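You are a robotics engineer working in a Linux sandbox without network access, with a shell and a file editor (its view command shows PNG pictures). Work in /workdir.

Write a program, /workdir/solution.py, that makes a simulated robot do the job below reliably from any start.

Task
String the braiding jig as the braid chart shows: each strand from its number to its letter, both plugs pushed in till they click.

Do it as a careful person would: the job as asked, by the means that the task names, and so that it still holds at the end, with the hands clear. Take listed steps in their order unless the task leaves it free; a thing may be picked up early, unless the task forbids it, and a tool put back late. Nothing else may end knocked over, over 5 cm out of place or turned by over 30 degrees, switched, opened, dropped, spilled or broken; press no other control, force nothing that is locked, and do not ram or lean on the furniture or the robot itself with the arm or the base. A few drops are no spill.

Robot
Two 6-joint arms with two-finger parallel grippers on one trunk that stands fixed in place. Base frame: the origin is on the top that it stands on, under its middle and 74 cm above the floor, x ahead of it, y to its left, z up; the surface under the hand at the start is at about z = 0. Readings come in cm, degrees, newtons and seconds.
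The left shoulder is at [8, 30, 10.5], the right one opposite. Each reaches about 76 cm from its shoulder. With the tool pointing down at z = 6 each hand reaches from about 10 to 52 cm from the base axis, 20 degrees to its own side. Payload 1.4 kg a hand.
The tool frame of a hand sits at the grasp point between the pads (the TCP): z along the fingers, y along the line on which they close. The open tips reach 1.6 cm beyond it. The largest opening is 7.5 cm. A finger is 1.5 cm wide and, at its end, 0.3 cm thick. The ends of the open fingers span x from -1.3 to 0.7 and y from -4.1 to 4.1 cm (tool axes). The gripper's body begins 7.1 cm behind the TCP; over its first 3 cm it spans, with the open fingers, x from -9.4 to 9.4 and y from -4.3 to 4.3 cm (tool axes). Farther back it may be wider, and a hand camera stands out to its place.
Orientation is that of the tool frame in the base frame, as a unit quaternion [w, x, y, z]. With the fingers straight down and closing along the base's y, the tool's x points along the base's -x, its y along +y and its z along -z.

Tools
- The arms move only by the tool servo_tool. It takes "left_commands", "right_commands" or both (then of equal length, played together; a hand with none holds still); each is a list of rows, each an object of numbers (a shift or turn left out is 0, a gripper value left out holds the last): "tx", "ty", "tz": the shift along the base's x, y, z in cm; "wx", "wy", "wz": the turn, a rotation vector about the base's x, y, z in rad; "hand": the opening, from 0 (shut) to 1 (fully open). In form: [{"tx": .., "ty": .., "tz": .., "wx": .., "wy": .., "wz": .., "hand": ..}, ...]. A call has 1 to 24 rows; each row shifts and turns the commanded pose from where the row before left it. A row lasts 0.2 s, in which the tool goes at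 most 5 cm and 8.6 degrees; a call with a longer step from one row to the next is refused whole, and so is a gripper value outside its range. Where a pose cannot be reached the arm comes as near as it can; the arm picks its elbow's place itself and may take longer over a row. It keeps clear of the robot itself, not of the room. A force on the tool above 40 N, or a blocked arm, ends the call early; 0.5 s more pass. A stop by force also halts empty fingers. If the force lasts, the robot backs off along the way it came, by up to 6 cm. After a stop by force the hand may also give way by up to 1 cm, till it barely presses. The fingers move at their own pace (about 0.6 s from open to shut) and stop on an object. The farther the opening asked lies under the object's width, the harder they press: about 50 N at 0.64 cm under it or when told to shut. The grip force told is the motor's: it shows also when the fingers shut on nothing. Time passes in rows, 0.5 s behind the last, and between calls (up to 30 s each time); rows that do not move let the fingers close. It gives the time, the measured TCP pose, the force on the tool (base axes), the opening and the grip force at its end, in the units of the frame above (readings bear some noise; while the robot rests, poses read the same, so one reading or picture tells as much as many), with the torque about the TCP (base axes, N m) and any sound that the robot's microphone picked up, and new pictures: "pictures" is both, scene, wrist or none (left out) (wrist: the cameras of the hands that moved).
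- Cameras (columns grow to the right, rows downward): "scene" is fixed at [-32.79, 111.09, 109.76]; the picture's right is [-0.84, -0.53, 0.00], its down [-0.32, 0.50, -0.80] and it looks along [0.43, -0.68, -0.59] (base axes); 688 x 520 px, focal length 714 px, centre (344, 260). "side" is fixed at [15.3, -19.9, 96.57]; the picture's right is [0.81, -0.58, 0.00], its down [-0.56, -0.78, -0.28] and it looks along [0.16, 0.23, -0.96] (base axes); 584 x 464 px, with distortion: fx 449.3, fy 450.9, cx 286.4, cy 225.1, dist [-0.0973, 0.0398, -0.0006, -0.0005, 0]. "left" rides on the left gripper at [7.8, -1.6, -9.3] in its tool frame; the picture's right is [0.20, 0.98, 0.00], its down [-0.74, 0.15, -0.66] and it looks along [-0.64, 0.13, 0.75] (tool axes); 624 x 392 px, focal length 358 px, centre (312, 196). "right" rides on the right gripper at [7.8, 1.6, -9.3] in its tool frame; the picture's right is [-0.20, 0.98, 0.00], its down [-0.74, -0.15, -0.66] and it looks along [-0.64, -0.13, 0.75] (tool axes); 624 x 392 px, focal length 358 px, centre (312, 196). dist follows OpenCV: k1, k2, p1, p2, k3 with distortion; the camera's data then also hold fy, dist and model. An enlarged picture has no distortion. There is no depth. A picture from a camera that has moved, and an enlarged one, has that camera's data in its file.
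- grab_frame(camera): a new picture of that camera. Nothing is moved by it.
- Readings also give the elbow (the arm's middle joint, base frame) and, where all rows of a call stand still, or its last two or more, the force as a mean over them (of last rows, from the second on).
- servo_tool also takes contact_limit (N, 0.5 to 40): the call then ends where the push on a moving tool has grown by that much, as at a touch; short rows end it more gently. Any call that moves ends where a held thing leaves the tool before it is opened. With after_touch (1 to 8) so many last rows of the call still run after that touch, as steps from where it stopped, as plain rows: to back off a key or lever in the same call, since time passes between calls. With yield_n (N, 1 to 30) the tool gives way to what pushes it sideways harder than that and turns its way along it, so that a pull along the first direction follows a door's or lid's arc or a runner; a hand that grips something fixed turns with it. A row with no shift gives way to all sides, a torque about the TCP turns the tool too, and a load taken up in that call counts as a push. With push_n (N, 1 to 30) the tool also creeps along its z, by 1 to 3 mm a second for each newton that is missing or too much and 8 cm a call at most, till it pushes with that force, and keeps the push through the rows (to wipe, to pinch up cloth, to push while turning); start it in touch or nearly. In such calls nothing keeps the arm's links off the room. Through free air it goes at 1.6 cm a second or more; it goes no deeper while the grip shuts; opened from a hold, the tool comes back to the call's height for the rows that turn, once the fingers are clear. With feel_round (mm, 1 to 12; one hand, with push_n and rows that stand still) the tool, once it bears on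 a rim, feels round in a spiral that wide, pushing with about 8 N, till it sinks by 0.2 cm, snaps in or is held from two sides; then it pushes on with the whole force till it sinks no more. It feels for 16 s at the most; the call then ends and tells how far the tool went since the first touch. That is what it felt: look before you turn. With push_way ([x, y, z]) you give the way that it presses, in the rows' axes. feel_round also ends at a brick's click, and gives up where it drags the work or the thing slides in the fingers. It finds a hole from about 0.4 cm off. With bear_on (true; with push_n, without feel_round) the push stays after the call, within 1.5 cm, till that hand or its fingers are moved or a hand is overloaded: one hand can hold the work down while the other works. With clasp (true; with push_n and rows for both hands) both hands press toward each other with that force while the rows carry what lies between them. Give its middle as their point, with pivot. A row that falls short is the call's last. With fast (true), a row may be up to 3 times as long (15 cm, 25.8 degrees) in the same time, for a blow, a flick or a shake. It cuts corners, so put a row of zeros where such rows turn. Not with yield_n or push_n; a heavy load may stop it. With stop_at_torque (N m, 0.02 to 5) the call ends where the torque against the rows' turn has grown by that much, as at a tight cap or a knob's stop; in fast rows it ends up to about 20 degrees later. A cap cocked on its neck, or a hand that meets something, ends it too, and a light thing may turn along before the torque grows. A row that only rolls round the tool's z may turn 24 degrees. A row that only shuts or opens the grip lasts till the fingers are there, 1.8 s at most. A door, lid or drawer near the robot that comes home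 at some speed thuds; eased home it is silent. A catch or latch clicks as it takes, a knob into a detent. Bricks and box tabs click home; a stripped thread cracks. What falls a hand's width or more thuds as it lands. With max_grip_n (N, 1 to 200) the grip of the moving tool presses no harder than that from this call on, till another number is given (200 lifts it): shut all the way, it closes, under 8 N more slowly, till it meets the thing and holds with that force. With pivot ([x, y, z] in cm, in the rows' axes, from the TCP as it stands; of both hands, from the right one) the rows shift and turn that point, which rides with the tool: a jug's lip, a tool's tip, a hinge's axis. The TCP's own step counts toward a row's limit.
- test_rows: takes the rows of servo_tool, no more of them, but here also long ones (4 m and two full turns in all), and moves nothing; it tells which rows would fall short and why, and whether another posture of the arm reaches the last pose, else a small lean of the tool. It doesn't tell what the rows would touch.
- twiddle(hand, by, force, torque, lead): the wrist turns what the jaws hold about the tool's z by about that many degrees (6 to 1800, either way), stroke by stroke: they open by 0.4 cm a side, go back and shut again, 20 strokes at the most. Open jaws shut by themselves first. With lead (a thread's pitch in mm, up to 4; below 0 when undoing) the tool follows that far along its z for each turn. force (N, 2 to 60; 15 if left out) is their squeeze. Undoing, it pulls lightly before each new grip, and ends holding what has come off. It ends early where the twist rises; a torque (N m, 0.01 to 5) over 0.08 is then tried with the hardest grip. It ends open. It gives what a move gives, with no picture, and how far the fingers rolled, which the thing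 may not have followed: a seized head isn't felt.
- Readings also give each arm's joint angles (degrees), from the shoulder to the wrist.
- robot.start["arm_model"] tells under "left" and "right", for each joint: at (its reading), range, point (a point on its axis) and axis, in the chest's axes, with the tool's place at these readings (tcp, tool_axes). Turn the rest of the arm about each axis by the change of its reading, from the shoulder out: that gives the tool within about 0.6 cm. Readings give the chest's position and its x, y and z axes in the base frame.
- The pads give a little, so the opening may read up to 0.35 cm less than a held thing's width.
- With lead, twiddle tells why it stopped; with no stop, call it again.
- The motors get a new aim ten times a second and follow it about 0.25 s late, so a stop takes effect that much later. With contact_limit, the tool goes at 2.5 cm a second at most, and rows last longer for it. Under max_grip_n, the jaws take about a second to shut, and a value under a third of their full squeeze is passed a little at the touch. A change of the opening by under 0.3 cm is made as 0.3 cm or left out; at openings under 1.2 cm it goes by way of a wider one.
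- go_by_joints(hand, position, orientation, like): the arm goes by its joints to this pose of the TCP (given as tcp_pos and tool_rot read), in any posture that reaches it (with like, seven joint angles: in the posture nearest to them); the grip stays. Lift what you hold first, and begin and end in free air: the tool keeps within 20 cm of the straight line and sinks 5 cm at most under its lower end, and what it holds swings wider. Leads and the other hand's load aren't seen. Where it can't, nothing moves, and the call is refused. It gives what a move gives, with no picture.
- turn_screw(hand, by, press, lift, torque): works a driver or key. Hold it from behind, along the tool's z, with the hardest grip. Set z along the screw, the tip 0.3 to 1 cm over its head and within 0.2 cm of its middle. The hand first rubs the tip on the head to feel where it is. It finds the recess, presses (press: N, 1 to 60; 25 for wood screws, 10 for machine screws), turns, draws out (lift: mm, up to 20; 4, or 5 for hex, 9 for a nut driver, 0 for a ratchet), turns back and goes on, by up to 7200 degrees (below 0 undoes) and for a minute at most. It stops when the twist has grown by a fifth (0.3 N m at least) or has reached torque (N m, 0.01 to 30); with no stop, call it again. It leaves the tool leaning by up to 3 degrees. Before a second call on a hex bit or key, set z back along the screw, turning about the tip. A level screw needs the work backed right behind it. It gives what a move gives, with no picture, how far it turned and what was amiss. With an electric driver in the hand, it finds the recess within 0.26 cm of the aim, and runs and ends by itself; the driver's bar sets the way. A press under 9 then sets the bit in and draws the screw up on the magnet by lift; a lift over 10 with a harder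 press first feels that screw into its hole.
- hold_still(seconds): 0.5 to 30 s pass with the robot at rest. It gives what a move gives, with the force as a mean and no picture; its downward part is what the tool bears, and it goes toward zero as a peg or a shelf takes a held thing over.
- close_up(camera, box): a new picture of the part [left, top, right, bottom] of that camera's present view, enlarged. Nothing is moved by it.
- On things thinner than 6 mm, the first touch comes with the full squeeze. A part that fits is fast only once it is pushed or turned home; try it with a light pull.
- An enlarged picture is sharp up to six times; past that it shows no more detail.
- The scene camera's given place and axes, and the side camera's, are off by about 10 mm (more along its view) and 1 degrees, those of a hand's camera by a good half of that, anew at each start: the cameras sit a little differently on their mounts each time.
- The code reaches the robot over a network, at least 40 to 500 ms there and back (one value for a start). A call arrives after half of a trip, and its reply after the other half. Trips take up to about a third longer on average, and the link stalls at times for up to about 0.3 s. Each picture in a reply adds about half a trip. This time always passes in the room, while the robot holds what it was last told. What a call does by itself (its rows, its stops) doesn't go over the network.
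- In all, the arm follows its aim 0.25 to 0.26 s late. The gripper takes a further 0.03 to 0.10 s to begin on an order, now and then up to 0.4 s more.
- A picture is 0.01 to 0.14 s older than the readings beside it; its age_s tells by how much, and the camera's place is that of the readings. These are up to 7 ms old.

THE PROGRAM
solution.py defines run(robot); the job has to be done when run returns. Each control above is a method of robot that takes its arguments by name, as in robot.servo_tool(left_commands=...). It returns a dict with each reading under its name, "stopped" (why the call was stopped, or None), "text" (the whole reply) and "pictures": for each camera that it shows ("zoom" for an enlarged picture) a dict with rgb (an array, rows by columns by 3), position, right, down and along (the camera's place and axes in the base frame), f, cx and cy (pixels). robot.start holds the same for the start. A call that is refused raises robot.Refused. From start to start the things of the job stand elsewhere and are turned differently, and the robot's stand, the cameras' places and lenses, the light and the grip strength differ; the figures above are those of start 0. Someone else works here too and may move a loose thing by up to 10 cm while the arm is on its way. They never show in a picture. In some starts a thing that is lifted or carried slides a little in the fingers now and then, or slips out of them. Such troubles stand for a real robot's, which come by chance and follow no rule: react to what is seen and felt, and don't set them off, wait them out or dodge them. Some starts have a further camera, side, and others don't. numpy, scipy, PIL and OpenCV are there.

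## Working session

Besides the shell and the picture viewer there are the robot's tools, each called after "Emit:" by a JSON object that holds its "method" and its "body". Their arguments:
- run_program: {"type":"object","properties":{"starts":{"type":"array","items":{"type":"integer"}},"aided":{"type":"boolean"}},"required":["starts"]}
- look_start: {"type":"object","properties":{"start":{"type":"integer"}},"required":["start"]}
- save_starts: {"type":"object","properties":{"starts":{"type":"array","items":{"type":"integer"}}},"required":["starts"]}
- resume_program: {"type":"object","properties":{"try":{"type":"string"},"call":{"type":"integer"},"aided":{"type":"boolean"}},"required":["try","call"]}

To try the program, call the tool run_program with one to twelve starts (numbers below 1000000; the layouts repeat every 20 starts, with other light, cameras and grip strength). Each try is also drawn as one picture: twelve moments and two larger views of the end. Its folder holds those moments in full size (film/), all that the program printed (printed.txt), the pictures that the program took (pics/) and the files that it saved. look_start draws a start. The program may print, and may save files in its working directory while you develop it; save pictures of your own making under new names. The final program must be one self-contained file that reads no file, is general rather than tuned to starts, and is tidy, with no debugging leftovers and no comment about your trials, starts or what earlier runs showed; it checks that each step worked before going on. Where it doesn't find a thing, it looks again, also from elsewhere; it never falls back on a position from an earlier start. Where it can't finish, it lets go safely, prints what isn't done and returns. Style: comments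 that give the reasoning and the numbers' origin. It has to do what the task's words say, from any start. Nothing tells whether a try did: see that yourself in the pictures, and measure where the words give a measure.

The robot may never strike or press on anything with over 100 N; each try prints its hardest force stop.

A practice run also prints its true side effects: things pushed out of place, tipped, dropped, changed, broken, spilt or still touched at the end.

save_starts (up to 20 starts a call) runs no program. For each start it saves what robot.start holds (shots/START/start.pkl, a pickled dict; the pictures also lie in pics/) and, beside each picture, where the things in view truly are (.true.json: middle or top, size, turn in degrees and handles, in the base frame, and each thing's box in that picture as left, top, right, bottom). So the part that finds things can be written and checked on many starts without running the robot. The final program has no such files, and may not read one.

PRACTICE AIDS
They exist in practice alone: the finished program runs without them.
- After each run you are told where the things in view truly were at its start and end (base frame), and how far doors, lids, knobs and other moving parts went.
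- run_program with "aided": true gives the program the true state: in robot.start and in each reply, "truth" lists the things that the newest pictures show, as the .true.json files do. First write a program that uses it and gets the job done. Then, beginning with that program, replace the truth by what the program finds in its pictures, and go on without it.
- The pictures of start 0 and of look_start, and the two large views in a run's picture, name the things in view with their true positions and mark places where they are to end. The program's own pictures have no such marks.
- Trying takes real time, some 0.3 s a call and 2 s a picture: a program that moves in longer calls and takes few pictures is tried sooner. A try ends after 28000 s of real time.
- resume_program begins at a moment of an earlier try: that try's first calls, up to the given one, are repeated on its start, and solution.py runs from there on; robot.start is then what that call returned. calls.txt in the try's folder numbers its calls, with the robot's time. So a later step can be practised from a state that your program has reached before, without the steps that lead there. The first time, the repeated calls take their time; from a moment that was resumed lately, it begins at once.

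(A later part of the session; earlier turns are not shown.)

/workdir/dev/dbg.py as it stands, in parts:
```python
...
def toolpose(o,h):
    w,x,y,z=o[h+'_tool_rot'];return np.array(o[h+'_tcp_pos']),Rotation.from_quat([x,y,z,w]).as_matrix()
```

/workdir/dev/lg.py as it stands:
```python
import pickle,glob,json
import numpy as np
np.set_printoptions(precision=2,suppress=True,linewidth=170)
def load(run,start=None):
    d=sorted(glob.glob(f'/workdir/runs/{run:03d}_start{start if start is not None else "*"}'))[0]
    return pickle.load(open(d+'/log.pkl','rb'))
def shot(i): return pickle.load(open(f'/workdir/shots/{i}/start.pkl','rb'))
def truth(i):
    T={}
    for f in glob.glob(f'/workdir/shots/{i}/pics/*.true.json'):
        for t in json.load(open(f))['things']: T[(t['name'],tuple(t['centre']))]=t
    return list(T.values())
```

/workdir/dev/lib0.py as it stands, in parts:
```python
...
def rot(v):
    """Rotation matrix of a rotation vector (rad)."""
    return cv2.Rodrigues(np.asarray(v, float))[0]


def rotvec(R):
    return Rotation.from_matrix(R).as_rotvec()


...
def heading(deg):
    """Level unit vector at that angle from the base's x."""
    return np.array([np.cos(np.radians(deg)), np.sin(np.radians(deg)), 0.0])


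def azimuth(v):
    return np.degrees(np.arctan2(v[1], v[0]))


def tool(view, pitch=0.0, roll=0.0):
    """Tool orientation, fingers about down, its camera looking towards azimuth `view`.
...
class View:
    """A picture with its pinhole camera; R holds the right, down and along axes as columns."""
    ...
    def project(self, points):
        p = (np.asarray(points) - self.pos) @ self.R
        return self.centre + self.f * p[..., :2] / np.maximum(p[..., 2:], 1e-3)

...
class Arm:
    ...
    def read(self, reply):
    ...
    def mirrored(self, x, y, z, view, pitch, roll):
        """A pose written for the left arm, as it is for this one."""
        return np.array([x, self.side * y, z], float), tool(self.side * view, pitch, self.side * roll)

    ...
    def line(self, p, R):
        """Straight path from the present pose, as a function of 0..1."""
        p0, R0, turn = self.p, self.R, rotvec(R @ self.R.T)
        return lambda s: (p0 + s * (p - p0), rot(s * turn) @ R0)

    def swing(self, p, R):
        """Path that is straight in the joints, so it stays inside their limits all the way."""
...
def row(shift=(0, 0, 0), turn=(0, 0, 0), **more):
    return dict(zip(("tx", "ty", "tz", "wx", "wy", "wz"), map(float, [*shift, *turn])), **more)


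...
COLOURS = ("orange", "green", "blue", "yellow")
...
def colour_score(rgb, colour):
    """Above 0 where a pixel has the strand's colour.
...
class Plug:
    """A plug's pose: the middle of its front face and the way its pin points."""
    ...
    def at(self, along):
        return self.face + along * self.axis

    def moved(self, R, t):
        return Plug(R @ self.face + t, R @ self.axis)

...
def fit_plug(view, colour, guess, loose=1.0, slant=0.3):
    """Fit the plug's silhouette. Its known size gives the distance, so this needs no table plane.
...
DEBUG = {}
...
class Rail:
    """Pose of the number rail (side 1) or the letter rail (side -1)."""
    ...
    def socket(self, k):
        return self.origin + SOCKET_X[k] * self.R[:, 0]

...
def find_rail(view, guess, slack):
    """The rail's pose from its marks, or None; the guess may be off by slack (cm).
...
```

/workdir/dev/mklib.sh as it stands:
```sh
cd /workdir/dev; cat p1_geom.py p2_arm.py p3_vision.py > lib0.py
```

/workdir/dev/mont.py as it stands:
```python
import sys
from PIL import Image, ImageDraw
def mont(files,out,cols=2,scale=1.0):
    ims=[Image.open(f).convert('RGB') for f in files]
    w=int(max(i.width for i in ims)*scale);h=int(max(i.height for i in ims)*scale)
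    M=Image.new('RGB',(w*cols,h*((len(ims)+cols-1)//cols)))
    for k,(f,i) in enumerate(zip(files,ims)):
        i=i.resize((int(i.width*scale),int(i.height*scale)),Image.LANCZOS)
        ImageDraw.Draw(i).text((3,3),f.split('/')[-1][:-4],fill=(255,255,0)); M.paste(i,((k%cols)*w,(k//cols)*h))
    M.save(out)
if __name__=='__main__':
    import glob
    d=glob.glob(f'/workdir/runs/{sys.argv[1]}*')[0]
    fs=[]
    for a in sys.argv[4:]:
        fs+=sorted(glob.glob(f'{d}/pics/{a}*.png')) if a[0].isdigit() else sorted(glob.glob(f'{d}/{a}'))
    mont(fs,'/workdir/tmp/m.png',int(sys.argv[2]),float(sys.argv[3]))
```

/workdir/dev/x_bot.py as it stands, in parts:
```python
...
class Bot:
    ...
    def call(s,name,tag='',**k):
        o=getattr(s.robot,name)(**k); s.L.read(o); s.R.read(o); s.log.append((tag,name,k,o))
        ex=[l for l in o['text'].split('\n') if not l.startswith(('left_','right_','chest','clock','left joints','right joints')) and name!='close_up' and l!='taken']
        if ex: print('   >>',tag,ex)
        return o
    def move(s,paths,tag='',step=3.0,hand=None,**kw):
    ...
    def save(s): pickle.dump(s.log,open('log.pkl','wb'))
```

View /workdir/tmp/m.png

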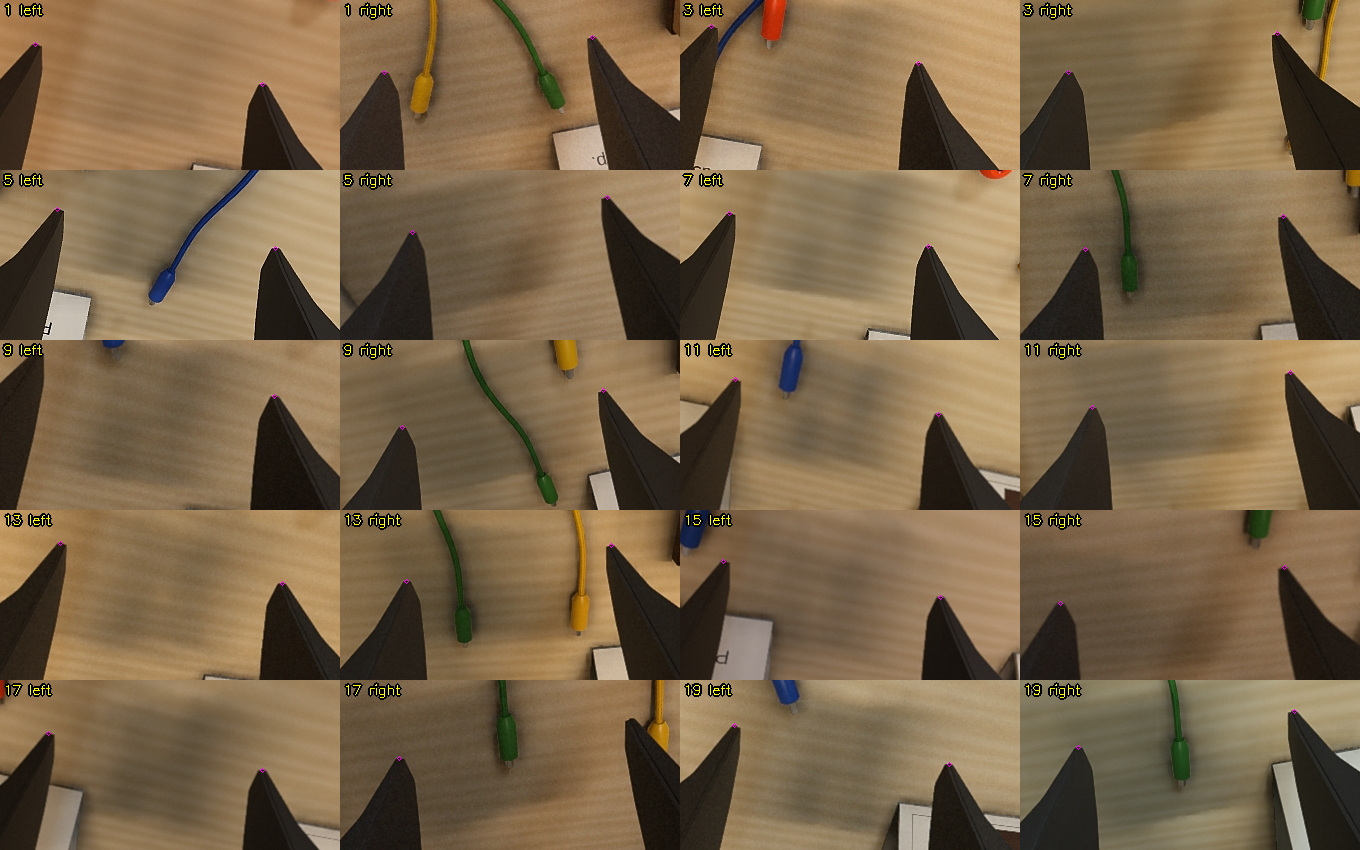

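```bash
cd /workdir/dev; cat > t_cam.py <<'E'
from dbg import *
for run,st in ((5,11),(4,3)):
  for tag,name,k,o in load(run,st):
    for h in ('left','right'):
        if h in o.get('pictures',{}) and h+'_tcp_pos' in o:
            v=View(o['pictures'][h]); p,R=toolpose(o,h)
            print(tag,name,h,R.T@(v.pos-p),np.degrees(rotvec(R.T@v.R)),o['pictures'][h].get('age_s'),list(o['pictures'][h].keys()) if tag=='start' else '')
s=shot(14); print(s['right_tool_rot'],s['right_tcp_pos'],{k:v for k,v in s['pictures']['right'].items() if k!='rgb'})
E
python3 t_cam.py
```

```text
start start left [ 7.76 -1.57 -9.3 ] [-34.18 -27.96  74.75] 0.091 ['position', 'right', 'down', 'along', 'f', 'cx', 'cy', 'age_s', 'rgb']
start start right [ 7.74  1.69 -9.33] [-29.49 -36.2   96.86] 0.076 ['position', 'right', 'down', 'along', 'f', 'cx', 'cy', 'age_s', 'rgb']
own servo_tool left [ 7.79 -1.64 -9.3 ] [-34.29 -28.02  74.73] 0.1 
own servo_tool left [ 7.79 -1.63 -9.3 ] [-34.34 -28.02  74.69] 0.095 
own servo_tool left [ 7.78 -1.62 -9.34] [-34.28 -28.04  74.69] 0.104 
own servo_tool left [ 7.83 -1.6  -9.28] [-34.4  -27.98  74.71] 0.101 
own servo_tool left [ 7.81 -1.62 -9.32] [-34.29 -27.94  74.65] 0.085 
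own servo_tool left [ 7.78 -1.61 -9.28] [-34.36 -28.04  74.69] 0.093 
opp servo_tool left [ 7.81 -1.6  -9.3 ] [-34.4  -28.07  74.61] 0.077 
opp servo_tool left [ 7.79 -1.64 -9.3 ] [-34.38 -28.04  74.74] 0.091 
opp servo_tool left [ 7.82 -1.62 -9.32] [-34.3  -28.1   74.66] 0.105 
own servo_tool right [ 7.68  1.6  -9.33] [-29.45 -36.08  96.8 ] 0.099 
own servo_tool right [ 7.7   1.6  -9.32] [-29.55 -36.17  96.89] 0.088 
own servo_tool right [ 7.71  1.58 -9.32] [-29.45 -36.11  96.87] 0.096 
own servo_tool right [ 7.71  1.59 -9.32] [-29.59 -36.16  96.89] 0.094 
own servo_tool right [ 7.69  1.58 -9.32] [-29.5  -36.17  96.91] 0.098 
own servo_tool right [ 7.69  1.63 -9.36] [-29.38 -36.11  96.98] 0.102 
opp servo_tool right [ 7.7   1.6  -9.35] [-29.35 -36.17  96.82] 0.086 
opp servo_tool right [ 7.71  1.56 -9.35] [-29.5  -36.1   96.88] 0.08 
opp servo_tool right [ 7.7   1.58 -9.33] [-29.6  -36.15  96.88] 0.078 
start start left [ 7.79 -1.67 -9.28] [-34.42 -28.02  74.66] 0.026 ['position', 'right', 'down', 'along', 'f', 'cx', 'cy', 'age_s', 'rgb']
start start right [ 7.84  1.6  -9.33] [-29.53 -36.4   96.75] 0.042 ['position', 'right', 'down', 'along', 'f', 'cx', 'cy', 'age_s', 'rgb']
far servo_tool left [ 7.83 -1.63 -9.34] [-34.35 -28.02  74.57] 0.014 
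far servo_tool right [ 7.83  1.59 -9.39] [-29.43 -36.31  96.78] 0.03 
all servo_tool left [ 7.83 -1.52 -9.31] [-34.31 -27.99  74.71] 0.042 
all servo_tool right [ 7.8   1.53 -9.39] [-29.5  -36.22  96.72] 0.025 
jig servo_tool left [ 7.77 -1.67 -9.29] [-34.43 -27.91  74.62] 0.02 
jig servo_tool right [ 7.85  1.67 -9.38] [-29.49 -36.29  96.78] 0.036 
chart servo_tool left [ 7.84 -1.64 -9.31] [-34.39 -28.    74.57] 0.014 
rail servo_tool left [ 7.74 -1.67 -9.32] [-34.44 -28.01  74.67] 0.026 
rail2 servo_tool left [ 7.69 -1.68 -9.35] [-34.4  -27.92  74.67] 0.016 
rail3 servo_tool left [ 7.73 -1.67 -9.29] [-34.41 -28.03  74.7 ] 0.023 
rail4 servo_tool left [ 7.71 -1.68 -9.32] [-34.32 -27.87  74.7 ] 0.022 
park servo_tool left [ 7.81 -1.7  -9.33] [-34.47 -27.97  74.73] 0.026 
chart servo_tool right [ 7.82  1.61 -9.38] [-29.47 -36.25  96.82] 0.042 
rail servo_tool right [ 7.76  1.65 -9.38] [-29.44 -36.22  96.81] 0.04 
rail2 servo_tool right [ 7.73  1.7  -9.39] [-29.39 -36.23  96.81] 0.031 
rail3 servo_tool right [ 7.78  1.71 -9.39] [-29.48 -36.33  96.73] 0.046 
rail4 servo_tool right [ 7.82  1.7  -9.36] [-29.43 -36.29  96.83] 0.017 
park servo_tool right [ 7.79  1.67 -9.37] [-29.45 -36.3   96.83] 0.036 
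[-0.022, 0.0, 1.0, 0.004] [39.36, -29.5, 12.12] {'position': array([ 31.61, -27.84,  21.5 ]), 'right': array([ 0.2 ,  0.98, -0.  ]), 'down': array([ 0.77, -0.16,  0.62]), 'along': array([ 0.61, -0.13, -0.78]), 'f': 357.8, 'cx': 312.0, 'cy': 196.0, 'age_s': 0.099}
```

```bash
cd /workdir/dev; cat >> p3_vision.py <<'E'

# ---------------------------------------------------------------- the hand's camera

def fingertips(width):
    """The two fingertips' front corners, as they show to the hand's camera (tool frame)."""
    return np.array([[0.62, y * (width / 2 + 0.15), 1.6] for y in (-1, 1)])


def camera_shift(view, arm):
    """How far the camera truly sits from its given place (camera axes), from the open fingertips."""
    tips = fingertips(arm.width) @ arm.R.T + arm.p
    red = view.rgb[..., 0].copy()
    for colour in COLOURS:   # a dark strand behind a finger must not pass for a part of it
        red[cv2.dilate((colour_score(view.rgb, colour) > 0).astype(np.uint8), np.ones((3, 3))) > 0] = 200
    red = cv2.GaussianBlur(red.astype(np.float32), (0, 0), 0.8)
    pixels = []
    for u, v in view.project(tips).astype(int):
        window = red[v - 70:v + 90, u - 70:u + 70]
        dark = window < (np.percentile(window, 4) + np.median(window[:60])) / 2
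        count, labels = cv2.connectedComponents(dark.astype(np.uint8), connectivity=4)
        if not dark[-20:].any():
            return None
        rows, columns = np.nonzero(labels == 1 + np.bincount(labels[-20:].ravel(), minlength=count)[1:].argmax())
        end = rows <= rows.min() + 5
        pixels.append((columns[end].mean() + u - 70, rows[end].mean() + v - 73))
    fit = least_squares(lambda x: (view.project(tips - view.R @ x) - pixels).ravel(), np.zeros(3))
    return fit.x if np.abs(fit.fun).max() < 1.5 and np.linalg.norm(fit.x) < 2.2 else None
E
cat > e5.py <<'E'
def run(robot):
    b=Bot(robot)
    def one(a,tag,pose,**k): return b.move({a:a.swing(*a.mirrored(*pose))},tag,**k)
    def view(a,o,key=None):
        v=View(o['pictures'][key or a.name]); v.pos=v.pos+v.R@a.shift; return v
    def zoom(a,v,pt,half,tag):
        c=v.project(pt)
        return view(a,b.call('close_up',tag,camera=a.name,box=[int(c[0]-half),int(c[1]-half*.628),int(c[0]+half),int(c[1]+half*.628)]),'zoom')
    def side(pt,half=50,tag='side'):
        c=View(robot.start['pictures']['side']).project(pt)
        b.call('close_up',tag,camera='side',box=[int(c[0]-half),int(c[1]-half*.8),int(c[0]+half),int(c[1]+half*.8)])
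    def cmd(a,tag,rows,**k): return b.call('servo_tool',tag,**{a.name+'_commands':rows},**k)
    rails={}
    for a in (b.L,b.R):
        S=[camera_shift(View(robot.start['pictures'][a.name]),a)]
    o=b.move({a:a.swing(*a.mirrored(28,26,14,-45,10,0)) for a in (b.L,b.R)},'park',pictures='wrist')
    for a in (b.L,b.R):
        a.shift=camera_shift(View(o['pictures'][a.name]),a); print('shift',a.shift)
        if a.shift is None: a.shift=camera_shift(View(robot.start['pictures'][a.name]),a)
    def pick(a,colour,t):
        az=t['yaw']+90; u=-heading(az); plug=Plug(np.array(t['centre'])+1.2*u,u)
        pitch=-15 if np.hypot(*(plug.face-a.points[0])[:2])<15 else 0
        pitch=0
        for h in (6,3,1.2):
            R=tool(azimuth(-plug.axis),pitch); g=plug.at(-1.5)+[0,0,0.95+h]
            o=b.move({a:(a.swing if h==6 else a.line)(g,R)},'hover',hand=0.45,step=3 if h==6 else 1,pictures='wrist')
            v=view(a,o); plug,q=fit_plug(v,colour,plug,loose=1.5 if h==6 else .5)
            print('hover',h,q,plug.face,plug.axis,'tool',a.R.T@(plug.face-a.p))
        g=plug.at(-1.5); d=(g-a.p)*[1,1,0]
        cmd(a,'centre',[row(d)])
        o=cmd(a,'touch',[row((0,0,-.2))]*14,contact_limit=5,pictures='wrist'); print(o['stopped'],a.p,a.force)
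        v=view(a,o); plug,q=fit_plug(v,colour,plug,loose=.5); print('touch',q,'tool',a.R.T@(plug.face-a.p),a.R.T@plug.axis)
        held=Plug(a.R.T@(plug.face-a.p)*[1,0,0]+[0,0,.95],a.R.T@plug.axis*[1,0,1])
        zoom(a,v,plug.at(-1),90,'pre')
        o=cmd(a,'shut',[row(hand=0)],pictures='wrist'); print('w',a.width)
        zoom(a,view(a,o),plug.face,52,'held0')
        return held
    def insert(a,held,k,off):
        rail=rails[a]
        b.move({a:a.line(a.p+[0,0,9],a.R)},'lift',step=2)
        R=tool(-90*a.side,0,15*a.side)
        p=rail.socket(k)-rail.inward*(held.face[0]+.9+3)+[0,0,8]
        b.move({a:a.swing(p,R)},'over',step=2)
        for gap,dz in ((2.5,1.5),(1.6,0),(1.0,0),(0.6,0),(0.3,0)):
            now=held.moved(a.R,a.p)
            turn=np.cross(now.axis,rail.inward); R=rot(turn)@a.R
            tip=rail.socket(k)-rail.inward*gap+[0,0,dz]+off
            o=b.move({a:a.line(tip-R@held.at(.9),R)},'appr',step=1.5,pictures='wrist')
            v=view(a,o); r=find_rail(v,rail,1.5)
            if r is not None: rail=r
            print(gap,r is not None,DEBUG.get('marks'),'err',rail.R.T@(held.moved(a.R,a.p).at(.9)-rail.socket(k)),rail.origin,np.degrees(rotvec(rail.R)))
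        zoom(a,v,held.moved(a.R,a.p).face,52,'held1'); side(rail.socket(k))
        p0=a.p
        o=cmd(a,'push',[row()]*5,push_n=20,feel_round=5,push_way=list(map(float,rail.inward)),pictures='wrist')
        print('pushed',a.p-p0,a.force,o['clock'],o['stopped'])
        v=view(a,o); zoom(a,v,held.moved(a.R,a.p).face,52,'held2'); side(rail.socket(k))
        r=find_rail(v,rail,1.5)
        if r is not None: print('in',r.R.T@(held.moved(a.R,a.p).at(.9)-r.socket(k)))
        o=cmd(a,'open',[row(hand=.35),row()],pictures='wrist'); print('opened',a.p-p0,a.force)
        zoom(a,view(a,o),held.moved(a.R,a.p).face,90,'open')
        o=b.move({a:a.line(a.p-a.R[:,2]*7,a.R)},'up',step=1.5,pictures='wrist'); side(rail.socket(k))
    for a,jobs in ((b.L,[('blue',2,(0,0,0)),('orange',0,(.25,0,0))]),(b.R,[('yellow',1,(0,0,.25))])):
        o=one(a,'rail',(33,12,13,-90,-10,15),hand=0.2,pictures='wrist')
        rails[a]=find_rail(view(a,o),Rail(a.side,[33,a.side*10.3,3.2]),5); print(rails[a].origin,DEBUG)
        for colour,k,off in jobs:
            t=min([t for t in robot.start['truth'] if t['name']==colour+' cord plug'],key=lambda t:t['centre'][0])
            insert(a,pick(a,colour,t),k,np.array(off)); b.save()
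        one(a,'park',(28,26,14,-45,10,0))
    b.save()
E
sh mklib.sh; cat lib0.py x_bot.py e5.py > ../solution.py
cat > t_r.py <<'E'
from dbg import *
import time
for tag,name,k,o in load(5,11):
    if tag=='own':
        h='left' if 'left' in o['pictures'] else 'right'; s=1 if h=='left' else -1
        t=time.time(); r=find_rail(View(o['pictures'][h]),Rail(s,[33,s*10.3,3.2]),5)
        print(h,None if r is None else (r.origin,np.degrees(rotvec(r.R))),lib0.DEBUG,round(time.time()-t,2))
E
python3 t_r.py
```

```text
left (array([33.1 , 11.41,  2.98]), array([ 1.81, -0.26, -2.75])) {'marks': 8, 'miss': np.float64(0.12619085005639555)} 0.07
left None {'marks': 8, 'miss': np.float64(0.12619085005639555)} 0.05
left None {'marks': 8, 'miss': np.float64(0.12619085005639555)} 0.04
left None {'marks': 8, 'miss': np.float64(0.12619085005639555)} 0.04
left None {'marks': 8, 'miss': np.float64(0.12619085005639555)} 0.04
left None {'marks': 8, 'miss': np.float64(0.12619085005639555)} 0.04
right (array([ 32.35, -11.41,   1.9 ]), array([-0.93,  3.34, -0.07])) {'marks': 8, 'miss': np.float64(0.13916007471192654)} 0.05
right None {'marks': 8, 'miss': np.float64(0.13916007471192654)} 0.04
right None {'marks': 8, 'miss': np.float64(0.13916007471192654)} 0.04
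right None {'marks': 8, 'miss': np.float64(0.13916007471192654)} 0.05
right None {'marks': 8, 'miss': np.float64(0.13916007471192654)} 0.04
right None {'marks': 8, 'miss': np.float64(0.13916007471192654)} 0.05
```

Emit:
{"method": "run_program", "body": {"starts": [11], "aided": true}}

```text
start 11: the program crashed; ended at 3 s after 1 calls; force stops 0; side effects: none; picture: runs/006_start11/film.png
truly, at the start (base frame, cm): orange strand middle [23.5, 19.0, 0.4]; orange cord plug middle [11.0, 17.3, 0.7], turned -85.0 degrees; orange cord plug middle [36.0, 19.6, 0.7], turned -85.0 degrees; green strand middle [20.3, -13.1, 0.4]; green cord plug middle [8.0, -10.3, 0.7], turned -100.0 degrees; green cord plug middle [32.8, -14.7, 0.7], turned -100.0 degrees; blue strand middle [31.9, 27.5, 0.4]; blue cord plug middle [19.4, 27.1, 0.7], turned -91.0 degrees; blue cord plug middle [44.5, 26.7, 0.7], turned -91.0 degrees; yellow strand middle [30.8, -19.5, 0.4]; yellow cord plug middle [18.3, -21.4, 0.7], turned -79.0 degrees; yellow cord plug middle [43.0, -16.6, 0.7], turned -79.0 degrees; round bead middle [32.5, 43.5, 0.9], turned -73.0 degrees; hex bead middle [39.5, 50.5, 0.8], turned -39.0 degrees; braid chart middle [58.8, 2.2, 13.3], turned -89.0 degrees; bead leaflet middle [58.9, 61.5, 13.3], turned -90.0 degrees
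truly, at the end (base frame, cm): orange strand middle [23.5, 19.0, 0.4]; orange cord plug middle [11.0, 17.3, 0.7], turned -85.0 degrees; orange cord plug middle [36.0, 19.6, 0.7], turned -85.0 degrees; green strand middle [20.3, -13.1, 0.4]; green cord plug middle [8.0, -10.3, 0.7], turned -100.0 degrees; green cord plug middle [32.8, -14.7, 0.7], turned -100.0 degrees; blue strand middle [31.9, 27.5, 0.4]; blue cord plug middle [19.4, 27.1, 0.7], turned -91.0 degrees; blue cord plug middle [44.5, 26.7, 0.7], turned -91.0 degrees; yellow strand middle [30.8, -19.5, 0.4]; yellow cord plug middle [18.3, -21.4, 0.7], turned -79.0 degrees; yellow cord plug middle [43.0, -16.6, 0.7], turned -79.0 degrees; hex bead middle [25.5, 43.5, 0.8], turned -5.0 degrees; braid chart middle [58.8, 2.2, 13.3], turned -89.0 degrees
shift None
Traceback (most recent call last):
  File "solution.py", line 461, in run
    if a.shift is None: a.shift=camera_shift(View(robot.start['pictures'][a.name]),a)
                                ~~~~~~~~~~~~^^^^^^^^^^^^^^^^^^^^^^^^^^^^^^^^^^^^^^^^^
  File "solution.py", line 412, in camera_shift
    dark = window < (np.percentile(window, 4) + np.median(window[:60])) / 2
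                     ~~~~~~~~~~~~~^^^^^^^^^^^
IndexError: index -1 is out of bounds for axis 0 with size 0
```

```bash
cd /workdir/dev; python3 - <<'E'
s=open('e5.py').read()
s=s.replace("S=[camera_shift(View(robot.start['pictures'][a.name]),a)]","a.shift=camera_shift(View(robot.start['pictures'][a.name]),a)")
s=s.replace("""        a.shift=camera_shift(View(o['pictures'][a.name]),a); print('shift',a.shift)
        if a.shift is None: a.shift=camera_shift(View(robot.start['pictures'][a.name]),a)
""","""        print('shift',a.shift,camera_shift(View(o['pictures'][a.name]),a))
""")
open('e5.py','w').write(s)
E
cat lib0.py x_bot.py e5.py > ../solution.py
```

```text
(no output)
```

Emit:
{"method": "run_program", "body": {"starts": [11], "aided": true}}

```text
start 11: the program ran to its end; ended at 159 s after 77 calls; force stops 0; side effects: none; picture: runs/007_start11/film.png
truly, at the start (base frame, cm): orange strand middle [23.5, 19.0, 0.4]; orange cord plug middle [11.0, 17.3, 0.7], turned -85.0 degrees; orange cord plug middle [36.0, 19.6, 0.7], turned -85.0 degrees; green strand middle [20.3, -13.1, 0.4]; green cord plug middle [8.0, -10.3, 0.7], turned -100.0 degrees; green cord plug middle [32.8, -14.7, 0.7], turned -100.0 degrees; blue strand middle [31.9, 27.5, 0.4]; blue cord plug middle [19.4, 27.1, 0.7], turned -91.0 degrees; blue cord plug middle [44.5, 26.7, 0.7], turned -91.0 degrees; yellow strand middle [30.8, -19.5, 0.4]; yellow cord plug middle [18.3, -21.4, 0.7], turned -79.0 degrees; yellow cord plug middle [43.0, -16.6, 0.7], turned -79.0 degrees; round bead middle [32.5, 43.5, 0.9], turned -73.0 degrees; hex bead middle [39.5, 50.5, 0.8], turned -39.0 degrees; braid chart middle [58.8, 2.2, 13.3], turned -89.0 degrees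; bead leaflet middle [58.9, 61.5, 13.3], turned -90.0 degrees
truly, at the end (base frame, cm): orange strand middle [40.2, 11.1, 3.6]; orange cord plug middle [38.7, 9.8, 3.3], turned -176.0 degrees; orange cord plug middle [37.1, 21.1, 1.2], turned -27.0 degrees; green strand middle [20.3, -13.1, 0.4]; green cord plug middle [8.0, -10.3, 0.7], turned -100.0 degrees; green cord plug middle [32.8, -14.7, 0.7], turned -100.0 degrees; blue strand middle [31.9, 27.5, 0.4]; blue cord plug middle [19.4, 27.1, 0.7], turned -91.0 degrees; blue cord plug middle [44.5, 26.7, 0.7], turned -91.0 degrees; yellow strand middle [39.8, -8.7, 1.4]; yellow cord plug middle [30.8, -3.4, 1.9], turned -74.0 degrees; yellow cord plug middle [45.5, -19.7, 0.7], turned -165.0 degrees; braid chart middle [58.8, 2.2, 13.3], turned -89.0 degrees
,  1.93,  1.89,  1.86,  1.82,  1.78,  1.75,  1.71,  1.67,  1.64,  1.6 ,  1.56,  1.53,  1.49,  1.46,
        1.42,  1.39,  1.36,  1.32,  1.28,  1.25,  1.21,  1.17,  1.14,  1.1 ,  1.06,  1.02,  0.99,  0.95,  0.91,  0.88,  0.84,  0.8 ,  0.76,  0.73,  0.7 ,  0.66,  0.62,
        0.59,  0.55,  0.52,  0.48,  0.44,  0.4 ,  0.37,  0.33,  0.29,  0.26,  0.22,  0.19,  0.15,  0.12,  0.09,  0.06,  0.03,  0.02,  0.01,  0.  ,  0.01,  0.01,  0.01,
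        0.01,  0.01,  0.  ,  0.  ,  0.  , -0.  , -0.01, -0.02, -0.02, -0.02, -0.01, -0.01, -0.  , -0.  , -0.01, -0.01, -0.01, -0.02, -0.02, -0.02, -0.01, -0.01, -0.01,
       -0.  ,  0.01,  0.01,  0.01,  0.01,  0.01,  0.01,  0.01,  0.01,  0.01,  0.01,  0.  ,  0.  ,  0.  ,  0.  ,  0.  ,  0.  ,  0.  ,  0.01,  0.01,  0.01,  0.01,  0.01,
        0.01,  0.01,  0.01,  0.  ,  0.  ,  0.01,  0.  ,  0.  , -0.  , -0.  , -0.01, -0.01, -0.01, -0.01, -0.01, -0.01, -0.  , -0.  , -0.  , -0.01, -0.01, -0.01,  0.  ,
        0.01,  0.01,  0.01,  0.01,  0.  , -0.02, -0.06, -0.1 , -0.14, -0.18, -0.22, -0.26, -0.3 , -0.3 , -0.29, -0.31, -0.35, -0.37, -0.38, -0.38, -0.36, -0.36, -0.35,
       -0.32, -0.29, -0.25, -0.21, -0.18, -0.14, -0.1 , -0.05, -0.02])}
hover 6 0.700740077853516 [ 17.03 -22.2   -0.08] [-0.93 -0.2  -0.3 ] tool [ 2.08 -0.51  7.76]
hover 3 0.8724020533354047 [ 16.97 -22.11   0.6 ] [-0.98 -0.18  0.04] tool [1.62 0.12 3.85]
hover 1.2 0.7257625691018288 [ 17.   -22.07   0.73] [-0.98 -0.18  0.07] tool [1.65 0.12 2.12]
   >> touch ["stopped in row 9 (right hand): the force on the tool changed by as much as was asked; the commanded pose now lies on the row's line, as far along as the tool got"]
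stopped in row 9 (right hand): the force on the tool changed by as much as was asked; the commanded pose now lies on the row's line, as far along as the tool got [ 18.38 -21.89   1.74] [ 1.4 -0.5  2.3]
touch 0.7052568513814141 tool [1.3  0.08 1.16] [ 1.   -0.01 -0.09]
w 1.16
2.5 False 8 err [0.09 2.85 1.47] [ 32.49 -11.37   2.91] [-0.61  3.24 -0.02]
1.6 True 4 err [-0.36  1.6   0.22] [ 32.99 -11.33   2.86] [-0.44  3.29 -0.11]
1.0 True 5 err [-0.1   0.92  0.22] [ 32.99 -11.32   2.85] [-0.4   3.25 -0.22]
0.6 True 6 err [-0.01  0.62  0.22] [ 32.99 -11.31   2.91] [-0.01  3.2  -0.13]
0.3 True 6 err [0.02 0.36 0.33] [ 32.97 -11.3    2.82] [ 0.06  3.22 -0.18]
   >> push ['the right tool went since the first touch: [-0.15, -0.31, 0.33]']
pushed [-0.36 -1.16  0.15] [ 1.1  8.9 -2.1] 151.8 None
in [-0.18 -0.4   0.18]
opened [-0.22 -1.85  0.19] [ 2.1  9.  -3.5]
```

```bash
cd /workdir/runs/007_start11; grep -v '^   *[-0-9FT]' printed.txt | cut -c1-260 | grep -v 'array\|^  *\[' ; ls pics/*.png | tr '\n' ' ' | sed 's/pics\///g'
```

```text
shift [ 0.15  0.22 -0.46] None
shift [-0.44  0.49 -0.84] None
[33.11 11.48  3.51] {'marks': 8, 'miss': np.float64(0.099124508595151)}
hover 6 0.6795051152881487 [19.07 27.76 -1.52] [-0.94  0.11 -0.33] tool [1.08 0.59 9.26]
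   >> hover ["left hand out of reach, approached as far as the arm can: row 4 (row 4: the arm would meet the robot's body; short by 0.6 cm and 1.0 degrees)"]
hover 3 0.5235428525725573 [19.12 27.61 -0.71] [-1.    0.08 -0.02] tool [1.29 0.25 5.35]
   >> hover ["left hand out of reach, approached as far as the arm can: row 1 (row 1: the arm would meet the robot's body; short by 0.7 cm and 0.0 degrees)"]
hover 1.2 0.5695314858101315 [19.16 27.62 -0.75] [-1.    0.08 -0.01] tool [1.26 0.27 5.33]
   >> centre ["left hand out of reach, approached as far as the arm can: row 1 (row 1: the arm would meet the robot's body; short by 0.4 cm and 0.0 degrees)"]
None [20.35 27.25  4.55] [-0.4 -0.1  0.4]
touch 0.573651244674684 tool [1.25 0.26 5.24] [ 1.    0.02 -0.03]
w 0.0
2.5 False 8 err [ 0.26 -2.86  2.14] [33.11 11.48  3.51] [ 2.09 -0.16 -2.71]
1.6 True 5 err [-0.38 -1.58 -0.27] [33.31 11.09  3.65] [ 1.22 -0.44 -2.33]
1.0 True 6 err [-0.04 -0.74 -0.57] [33.28 11.1   3.6 ] [ 1.43 -0.58 -2.16]
0.6 True 7 err [ 0.24 -0.6   0.12] [33.28 11.16  3.55] [ 1.39 -0.63 -2.08]
0.3 True 8 err [ 0.09 -0.35  0.15] [33.28 11.12  3.53] [ 1.35 -0.6  -2.15]
   >> push ['the left tool went since the first touch: [-0.09, 0.15, 0.97]']
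pushed [-0.36  2.28  0.88] [ 3.3 -7.3  0.8] 50.7 None
in [0.13 1.34 0.71]
opened [0.6  2.3  1.32] [ 3.7 -8.1  0.8]
hover 6 0.8609691653854294 [10.34 17.67 -0.37] [-0.99  0.   -0.17] tool [1.46 0.43 8.53]
hover 3 0.8659933499322733 [10.29 17.42  0.21] [-1.   -0.02 -0.07] tool [ 1.33 -0.33  3.78]
hover 1.2 0.8236889730574658 [10.28 17.38  0.26] [-1.   -0.03 -0.05] tool [ 1.41 -0.16  2.16]
   >> touch ["stopped in row 6 (left hand): the force on the tool changed by as much as was asked; the commanded pose now lies on the row's line, as far along as the tool got"]
stopped in row 6 (left hand): the force on the tool changed by as much as was asked; the commanded pose now lies on the row's line, as far along as the tool got [11.81 17.38  1.76] [-0.5  0.7  0.3]
touch 0.8146731500147283 tool [1.53 0.04 1.5 ] [ 1.   -0.01  0.08]
w 1.16
2.5 False 8 err [ 0.76 -2.7   1.86] [33.11 11.48  3.51] [ 2.09 -0.16 -2.71]
1.6 False 8 err [ 0.33 -1.83 -0.16] [33.11 11.48  3.51] [ 2.09 -0.16 -2.71]
1.0 False 8 err [ 0.28 -1.13 -0.72] [33.11 11.48  3.51] [ 2.09 -0.16 -2.71]
0.6 False 8 err [ 0.5  -0.53 -0.09] [33.11 11.48  3.51] [ 2.09 -0.16 -2.71]
0.3 False 8 err [ 0.17 -0.24  0.07] [33.11 11.48  3.51] [ 2.09 -0.16 -2.71]
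   >> push ['the left tool went since the first touch: [-0.13, 0.45, 0.55]']
pushed [-0.17  1.28  0.56] [ -5.4 -10.8  -3.5] 99.2 None
in [0.03 0.3  0.2 ]
opened [0.31 2.57 0.79] [-3.9 -8.  -2.4]
hover 6 0.700740077853516 [ 17.03 -22.2   -0.08] [-0.93 -0.2  -0.3 ] tool [ 2.08 -0.51  7.76]
hover 3 0.8724020533354047 [ 16.97 -22.11   0.6 ] [-0.98 -0.18  0.04] tool [1.62 0.12 3.85]
hover 1.2 0.7257625691018288 [ 17.   -22.07   0.73] [-0.98 -0.18  0.07] tool [1.65 0.12 2.12]
   >> touch ["stopped in row 9 (right hand): the force on the tool changed by as much as was asked; the commanded pose now lies on the row's line, as far along as the tool got"]
stopped in row 9 (right hand): the force on the tool changed by as much as was asked; the commanded pose now lies on the row's line, as far along as the tool got [ 18.38 -21.89   1.74] [ 1.4 -0.5  2.3]
touch 0.7052568513814141 tool [1.3  0.08 1.16] [ 1.   -0.01 -0.09]
w 1.16
2.5 False 8 err [0.09 2.85 1.47] [ 32.49 -11.37   2.91] [-0.61  3.24 -0.02]
1.6 True 4 err [-0.36  1.6   0.22] [ 32.99 -11.33   2.86] [-0.44  3.29 -0.11]
1.0 True 5 err [-0.1   0.92  0.22] [ 32.99 -11.32   2.85] [-0.4   3.25 -0.22]
0.6 True 6 err [-0.01  0.62  0.22] [ 32.99 -11.31   2.91] [-0.01  3.2  -0.13]
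0.3 True 6 err [0.02 0.36 0.33] [ 32.97 -11.3    2.82] [ 0.06  3.22 -0.18]
   >> push ['the right tool went since the first touch: [-0.15, -0.31, 0.33]']
pushed [-0.36 -1.16  0.15] [ 1.1  8.9 -2.1] 151.8 None
in [-0.18 -0.4   0.18]
opened [-0.22 -1.85  0.19] [ 2.1  9.  -3.5]
000_left.png 000_right.png 000_scene.png 000_side.png 001_left.png 001_right.png 002_left.png 003_left.png 005_left.png 006_left.png 008_left.png 010_zoom.png 011_left.png 012_zoom.png 016_left.png 017_left.png 018_left.png 019_left.png 020_left.png 022_zoom.png 023_zoom.png 024_left.png 026_zoom.png 027_zoom.png 028_left.png 029_zoom.png 030_left.png 031_zoom.png 032_left.png 034_left.png 035_left.png 037_left.png 039_zoom.png 040_left.png 041_zoom.png 045_left.png 046_left.png 047_left.png 048_left.png 050_left.png 051_zoom.png 052_zoom.png 053_left.png 055_zoom.png 056_zoom.png 057_left.png 058_zoom.png 059_left.png 060_zoom.png 063_right.png 064_right.png 065_right.png 067_right.png 069_right.png 070_zoom.png 071_right.png 073_zoom.png 076_right.png 078_right.png 079_right.png 080_right.png 081_right.png 082_zoom.png 083_zoom.png 084_right.png 086_zoom.png 087_zoom.png 088_right.png 089_zoom.png 090_right.png 091_zoom.png 
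```

View /workdir/runs/007_start11/film.png

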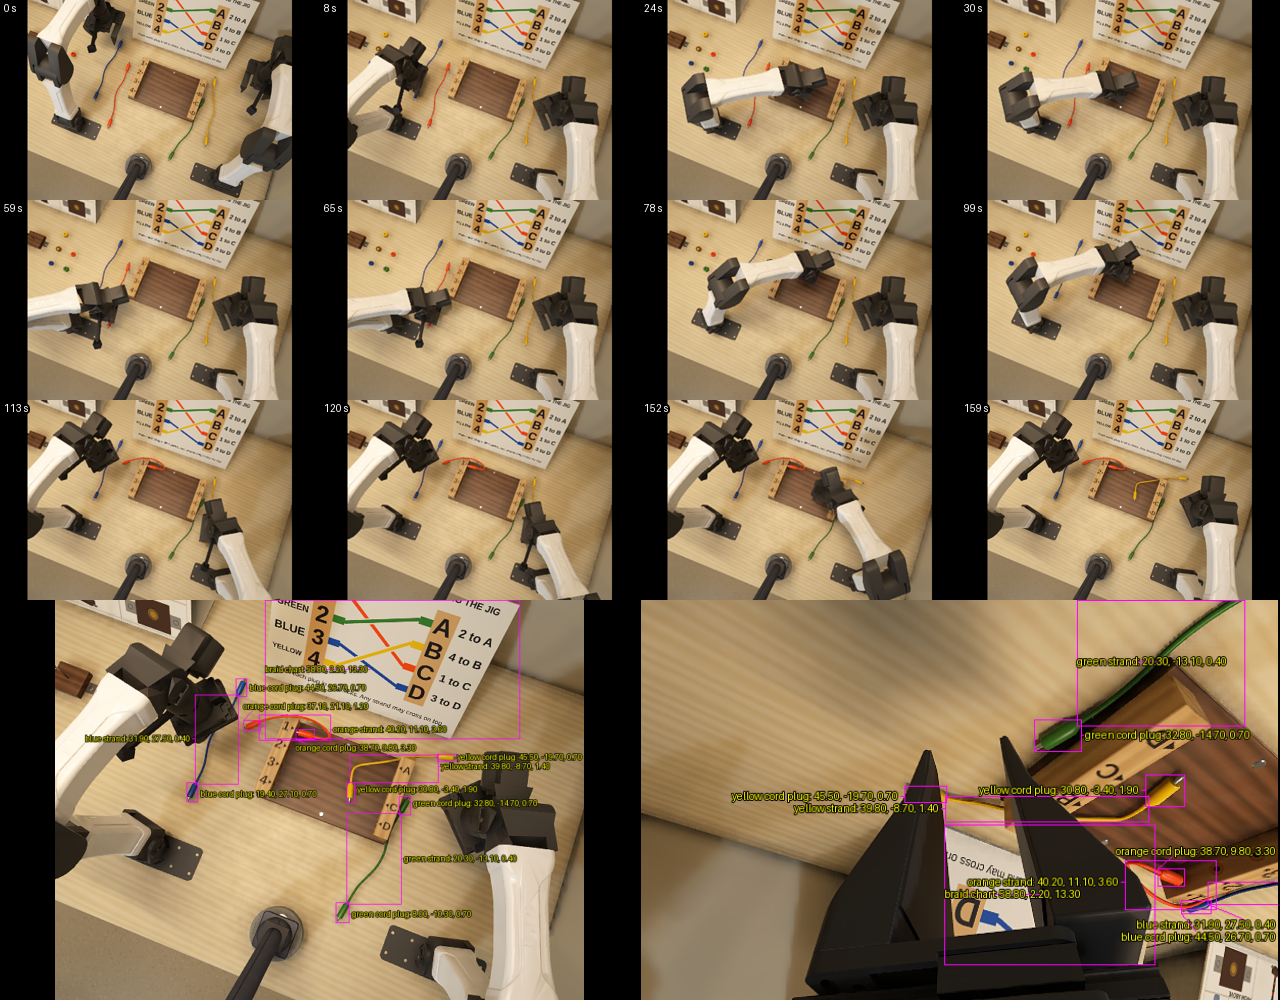

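```bash
cd /workdir/dev; python3 mont.py 007 3 0.75 050_left 051_zoom 052_zoom 055_zoom 056_zoom 058_zoom 060_zoom 081_right 082_zoom 084_right 086_zoom 089_zoom; python3 - <<'E'
from lg import *
for tag,name,k,o in load(7):
    if tag in('push','open'): print(tag,o['text'],[k for k in o.keys()][:40] if tag=='push' else '')
E
```

```text
push clock: 50.7
left_tcp_pos: [30.68, 10.99, 5.44]
left_tool_rot: [0.19, 0.721, 0.666, 0.031]
left_ft_force: [3.3, -7.3, 0.8]
left_mean force: [-1.83, -7.85, 0.86]
left_torque: [-0.08, 0.09, -0.01]
left_gripper_width: 0.0
left_grip_force: 43.5
left_joint angles: [45.2, -2.8, 0.0, 125.7, 35.0, 92.7, -49.8]
left_elbow: [6.49, 29.52, 36.89]
right_tcp_pos: [28.0, -26.07, 13.93]
right_tool_rot: [0.077, -0.377, 0.923, 0.031]
right_ft_force: [-0.4, -0.7, -0.6]
right_mean force: [0.55, 0.1, 0.29]
right_torque: [-0.04, 0.04, -0.04]
right_gripper_width: 7.5
right_grip_force: 0.0
right_joint angles: [12.3, -9.9, 0.0, 109.4, 72.3, 85.0, -31.7]
right_elbow: [3.5, -30.5, 36.49]
left joints allow a turn about the tool's z of: [70.0, -180.0]
the left tool went since the first touch: [-0.09, 0.15, 0.97]
chest position: [-0.0, 0.01, 10.51]
chest axes: [[1.0, 0.0, 0.0], [0.0, 1.0, 0.0], [0.0, 0.0, 1.0]] ['stopped', 'text', 'clock', 'left_tcp_pos', 'left_tool_rot', 'left_ft_force', 'left_mean force', 'left_torque', 'left_gripper_width', 'left_grip_force', 'left_joint angles', 'left_elbow', 'right_tcp_pos', 'right_tool_rot', 'right_ft_force', 'right_mean force', 'right_torque', 'right_gripper_width', 'right_grip_force', 'right_joint angles', 'right_elbow', "left joints allow a turn about the tool's z of", 'the left tool went since the first touch', 'chest position', 'chest axes', 'truth', 'pictures']
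open clock: 52.8
left_tcp_pos: [31.64, 11.01, 5.88]
left_tool_rot: [0.206, 0.715, 0.666, 0.052]
left_ft_force: [3.7, -8.1, 0.8]
left_mean force: [4.19, -7.63, 1.14]
left_torque: [-0.08, 0.01, 0.09]
left_gripper_width: 2.57
left_grip_force: 0.0
left_joint angles: [45.2, -2.9, 0.0, 125.7, 33.2, 95.2, -49.9]
left_elbow: [6.49, 29.52, 36.89]
right_tcp_pos: [27.99, -26.07, 13.93]
right_tool_rot: [0.077, -0.377, 0.923, 0.031]
right_ft_force: [0.7, -0.3, 0.1]
right_mean force: [0.38, 0.02, 0.3]
right_torque: [0.0, 0.0, -0.03]
right_gripper_width: 7.5
right_grip_force: 0.0
right_joint angles: [12.3, -9.9, 0.0, 109.4, 72.3, 85.0, -31.7]
right_elbow: [3.5, -30.5, 36.49]
left joints allow a turn about the tool's z of: [70.0, -180.0]
chest position: [-0.0, 0.01, 10.51]
chest axes: [[1.0, 0.0, 0.0], [0.0, 1.0, 0.0], [0.0, 0.0, 1.0]] 
open 3.47 times; it has an f, cx and cy of its own 
push clock: 99.2
left_tcp_pos: [38.79, 9.7, 4.84]
left_tool_rot: [0.115, 0.725, 0.677, 0.045]
left_ft_force: [-5.4, -10.8, -3.5]
left_mean force: [-2.52, -9.38, -0.8]
left_torque: [-0.09, -0.05, 0.1]
left_gripper_width: 1.16
left_grip_force: 56.0
left_joint angles: [38.5, 19.4, 0.0, 100.2, 46.6, 93.2, -55.7]
left_elbow: [14.4, 23.29, 35.38]
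right_tcp_pos: [27.99, -26.09, 13.93]
right_tool_rot: [0.077, -0.376, 0.923, 0.03]
right_ft_force: [-0.8, 0.5, -0.5]
right_mean force: [0.0, -0.03, 0.03]
right_torque: [-0.03, 0.03, 0.01]
right_gripper_width: 7.5
right_grip_force: 0.1
right_joint angles: [12.3, -9.9, 0.0, 109.5, 72.3, 85.1, -31.7]
right_elbow: [3.5, -30.5, 36.49]
left joints allow a turn about the tool's z of: [60.0, -180.0]
the left tool went since the first touch: [-0.13, 0.45, 0.55]
chest position: [-0.0, 0.01, 10.51]
chest axes: [[1.0, 0.0, 0.0], [0.0, 1.0, 0.0], [0.0, 0.0, 1.0]] ['stopped', 'text', 'clock', 'left_tcp_pos', 'left_tool_rot', 'left_ft_force', 'left_mean force', 'left_torque', 'left_gripper_width', 'left_grip_force', 'left_joint angles', 'left_elbow', 'right_tcp_pos', 'right_tool_rot', 'right_ft_force', 'right_mean force', 'right_torque', 'right_gripper_width', 'right_grip_force', 'right_joint angles', 'right_elbow', "left joints allow a turn about the tool's z of", 'the left tool went since the first touch', 'chest position', 'chest axes', 'truth', 'pictures']
open clock: 101.3
left_tcp_pos: [39.27, 10.99, 5.07]
left_tool_rot: [0.104, 0.72, 0.683, 0.065]
left_ft_force: [-3.9, -8.0, -2.4]
left_mean force: [-4.66, -8.24, -2.23]
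left_torque: [-0.02, -0.09, 0.18]
left_gripper_width: 2.7
left_grip_force: 1.8
left_joint angles: [37.6, 19.4, 0.0, 100.0, 47.6, 95.5, -56.1]
left_elbow: [14.5, 23.41, 35.41]
right_tcp_pos: [27.99, -26.09, 13.93]
right_tool_rot: [0.077, -0.376, 0.923, 0.03]
right_ft_force: [-0.2, 0.2, -0.8]
right_mean force: [-0.01, -0.23, -0.07]
right_torque: [0.02, -0.03, 0.04]
right_gripper_width: 7.5
right_grip_force: 0.1
right_joint angles: [12.3, -9.9, 0.0, 109.5, 72.3, 85.1, -31.7]
right_elbow: [3.5, -30.5, 36.49]
left joints allow a turn about the tool's z of: [60.0, -180.0]
chest position: [-0.0, 0.01, 10.51]
chest axes: [[1.0, 0.0, 0.0], [0.0, 1.0, 0.0], [0.0, 0.0, 1.0]] 
open 3.47 times; it has an f, cx and cy of its own 
push clock: 151.8
left_tcp_pos: [28.61, 26.4, 14.78]
left_tool_rot: [0.079, 0.388, 0.918, -0.018]
left_ft_force: [-0.2, -0.3, -0.2]
left_mean force: [0.04, -0.13, 0.03]
left_torque: [-0.01, -0.02, 0.03]
left_gripper_width: 2.66
left_grip_force: 0.2
left_joint angles: [12.4, -9.1, 0.0, 106.9, 73.6, 86.3, -33.2]
left_elbow: [3.87, 30.5, 36.6]
right_tcp_pos: [34.4, -10.01, 4.22]
right_tool_rot: [-0.189, 0.717, -0.67, -0.026]
right_ft_force: [1.1, 8.9, -2.1]
right_mean force: [-1.78, 9.09, -1.86]
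right_torque: [0.16, 0.07, 0.03]
right_gripper_width: 1.18
right_grip_force: 55.9
right_joint angles: [38.1, 5.9, 0.0, 118.7, 34.3, 83.8, -54.6]
right_elbow: [9.69, -27.09, 36.78]
right joints allow a turn about the tool's z of: [180.0, -60.0]
the right tool went since the first touch: [-0.15, -0.31, 0.33]
chest position: [-0.0, 0.01, 10.51]
chest axes: [[1.0, 0.0, 0.0], [0.0, 1.0, 0.0], [0.0, 0.0, 1.0]] ['stopped', 'text', 'clock', 'left_tcp_pos', 'left_tool_rot', 'left_ft_force', 'left_mean force', 'left_torque', 'left_gripper_width', 'left_grip_force', 'left_joint angles', 'left_elbow', 'right_tcp_pos', 'right_tool_rot', 'right_ft_force', 'right_mean force', 'right_torque', 'right_gripper_width', 'right_grip_force', 'right_joint angles', 'right_elbow', "right joints allow a turn about the tool's z of", 'the right tool went since the first touch', 'chest position', 'chest axes', 'truth', 'pictures']
open clock: 153.9
left_tcp_pos: [28.61, 26.4, 14.78]
left_tool_rot: [0.079, 0.388, 0.918, -0.018]
left_ft_force: [0.6, -0.1, 0.2]
left_mean force: [0.1, -0.21, 0.1]
left_torque: [-0.03, -0.01, 0.05]
left_gripper_width: 2.66
left_grip_force: 0.1
left_joint angles: [12.4, -9.1, 0.0, 106.9, 73.6, 86.3, -33.2]
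left_elbow: [3.87, 30.5, 36.6]
right_tcp_pos: [34.54, -10.7, 4.26]
right_tool_rot: [-0.183, 0.712, -0.677, -0.008]
right_ft_force: [2.1, 9.0, -3.5]
right_mean force: [1.83, 8.82, -3.34]
right_torque: [0.08, 0.0, -0.14]
right_gripper_width: 2.68
right_grip_force: 0.1
right_joint angles: [38.1, 5.7, 0.0, 118.9, 34.7, 86.0, -54.1]
right_elbow: [9.62, -27.18, 36.8]
right joints allow a turn about the tool's z of: [180.0, -60.0]
chest position: [-0.0, 0.01, 10.51]
chest axes: [[1.0, 0.0, 0.0], [0.0, 1.0, 0.0], [0.0, 0.0, 1.0]] 
open 3.47 times; it has an f, cx and cy of its own 
```

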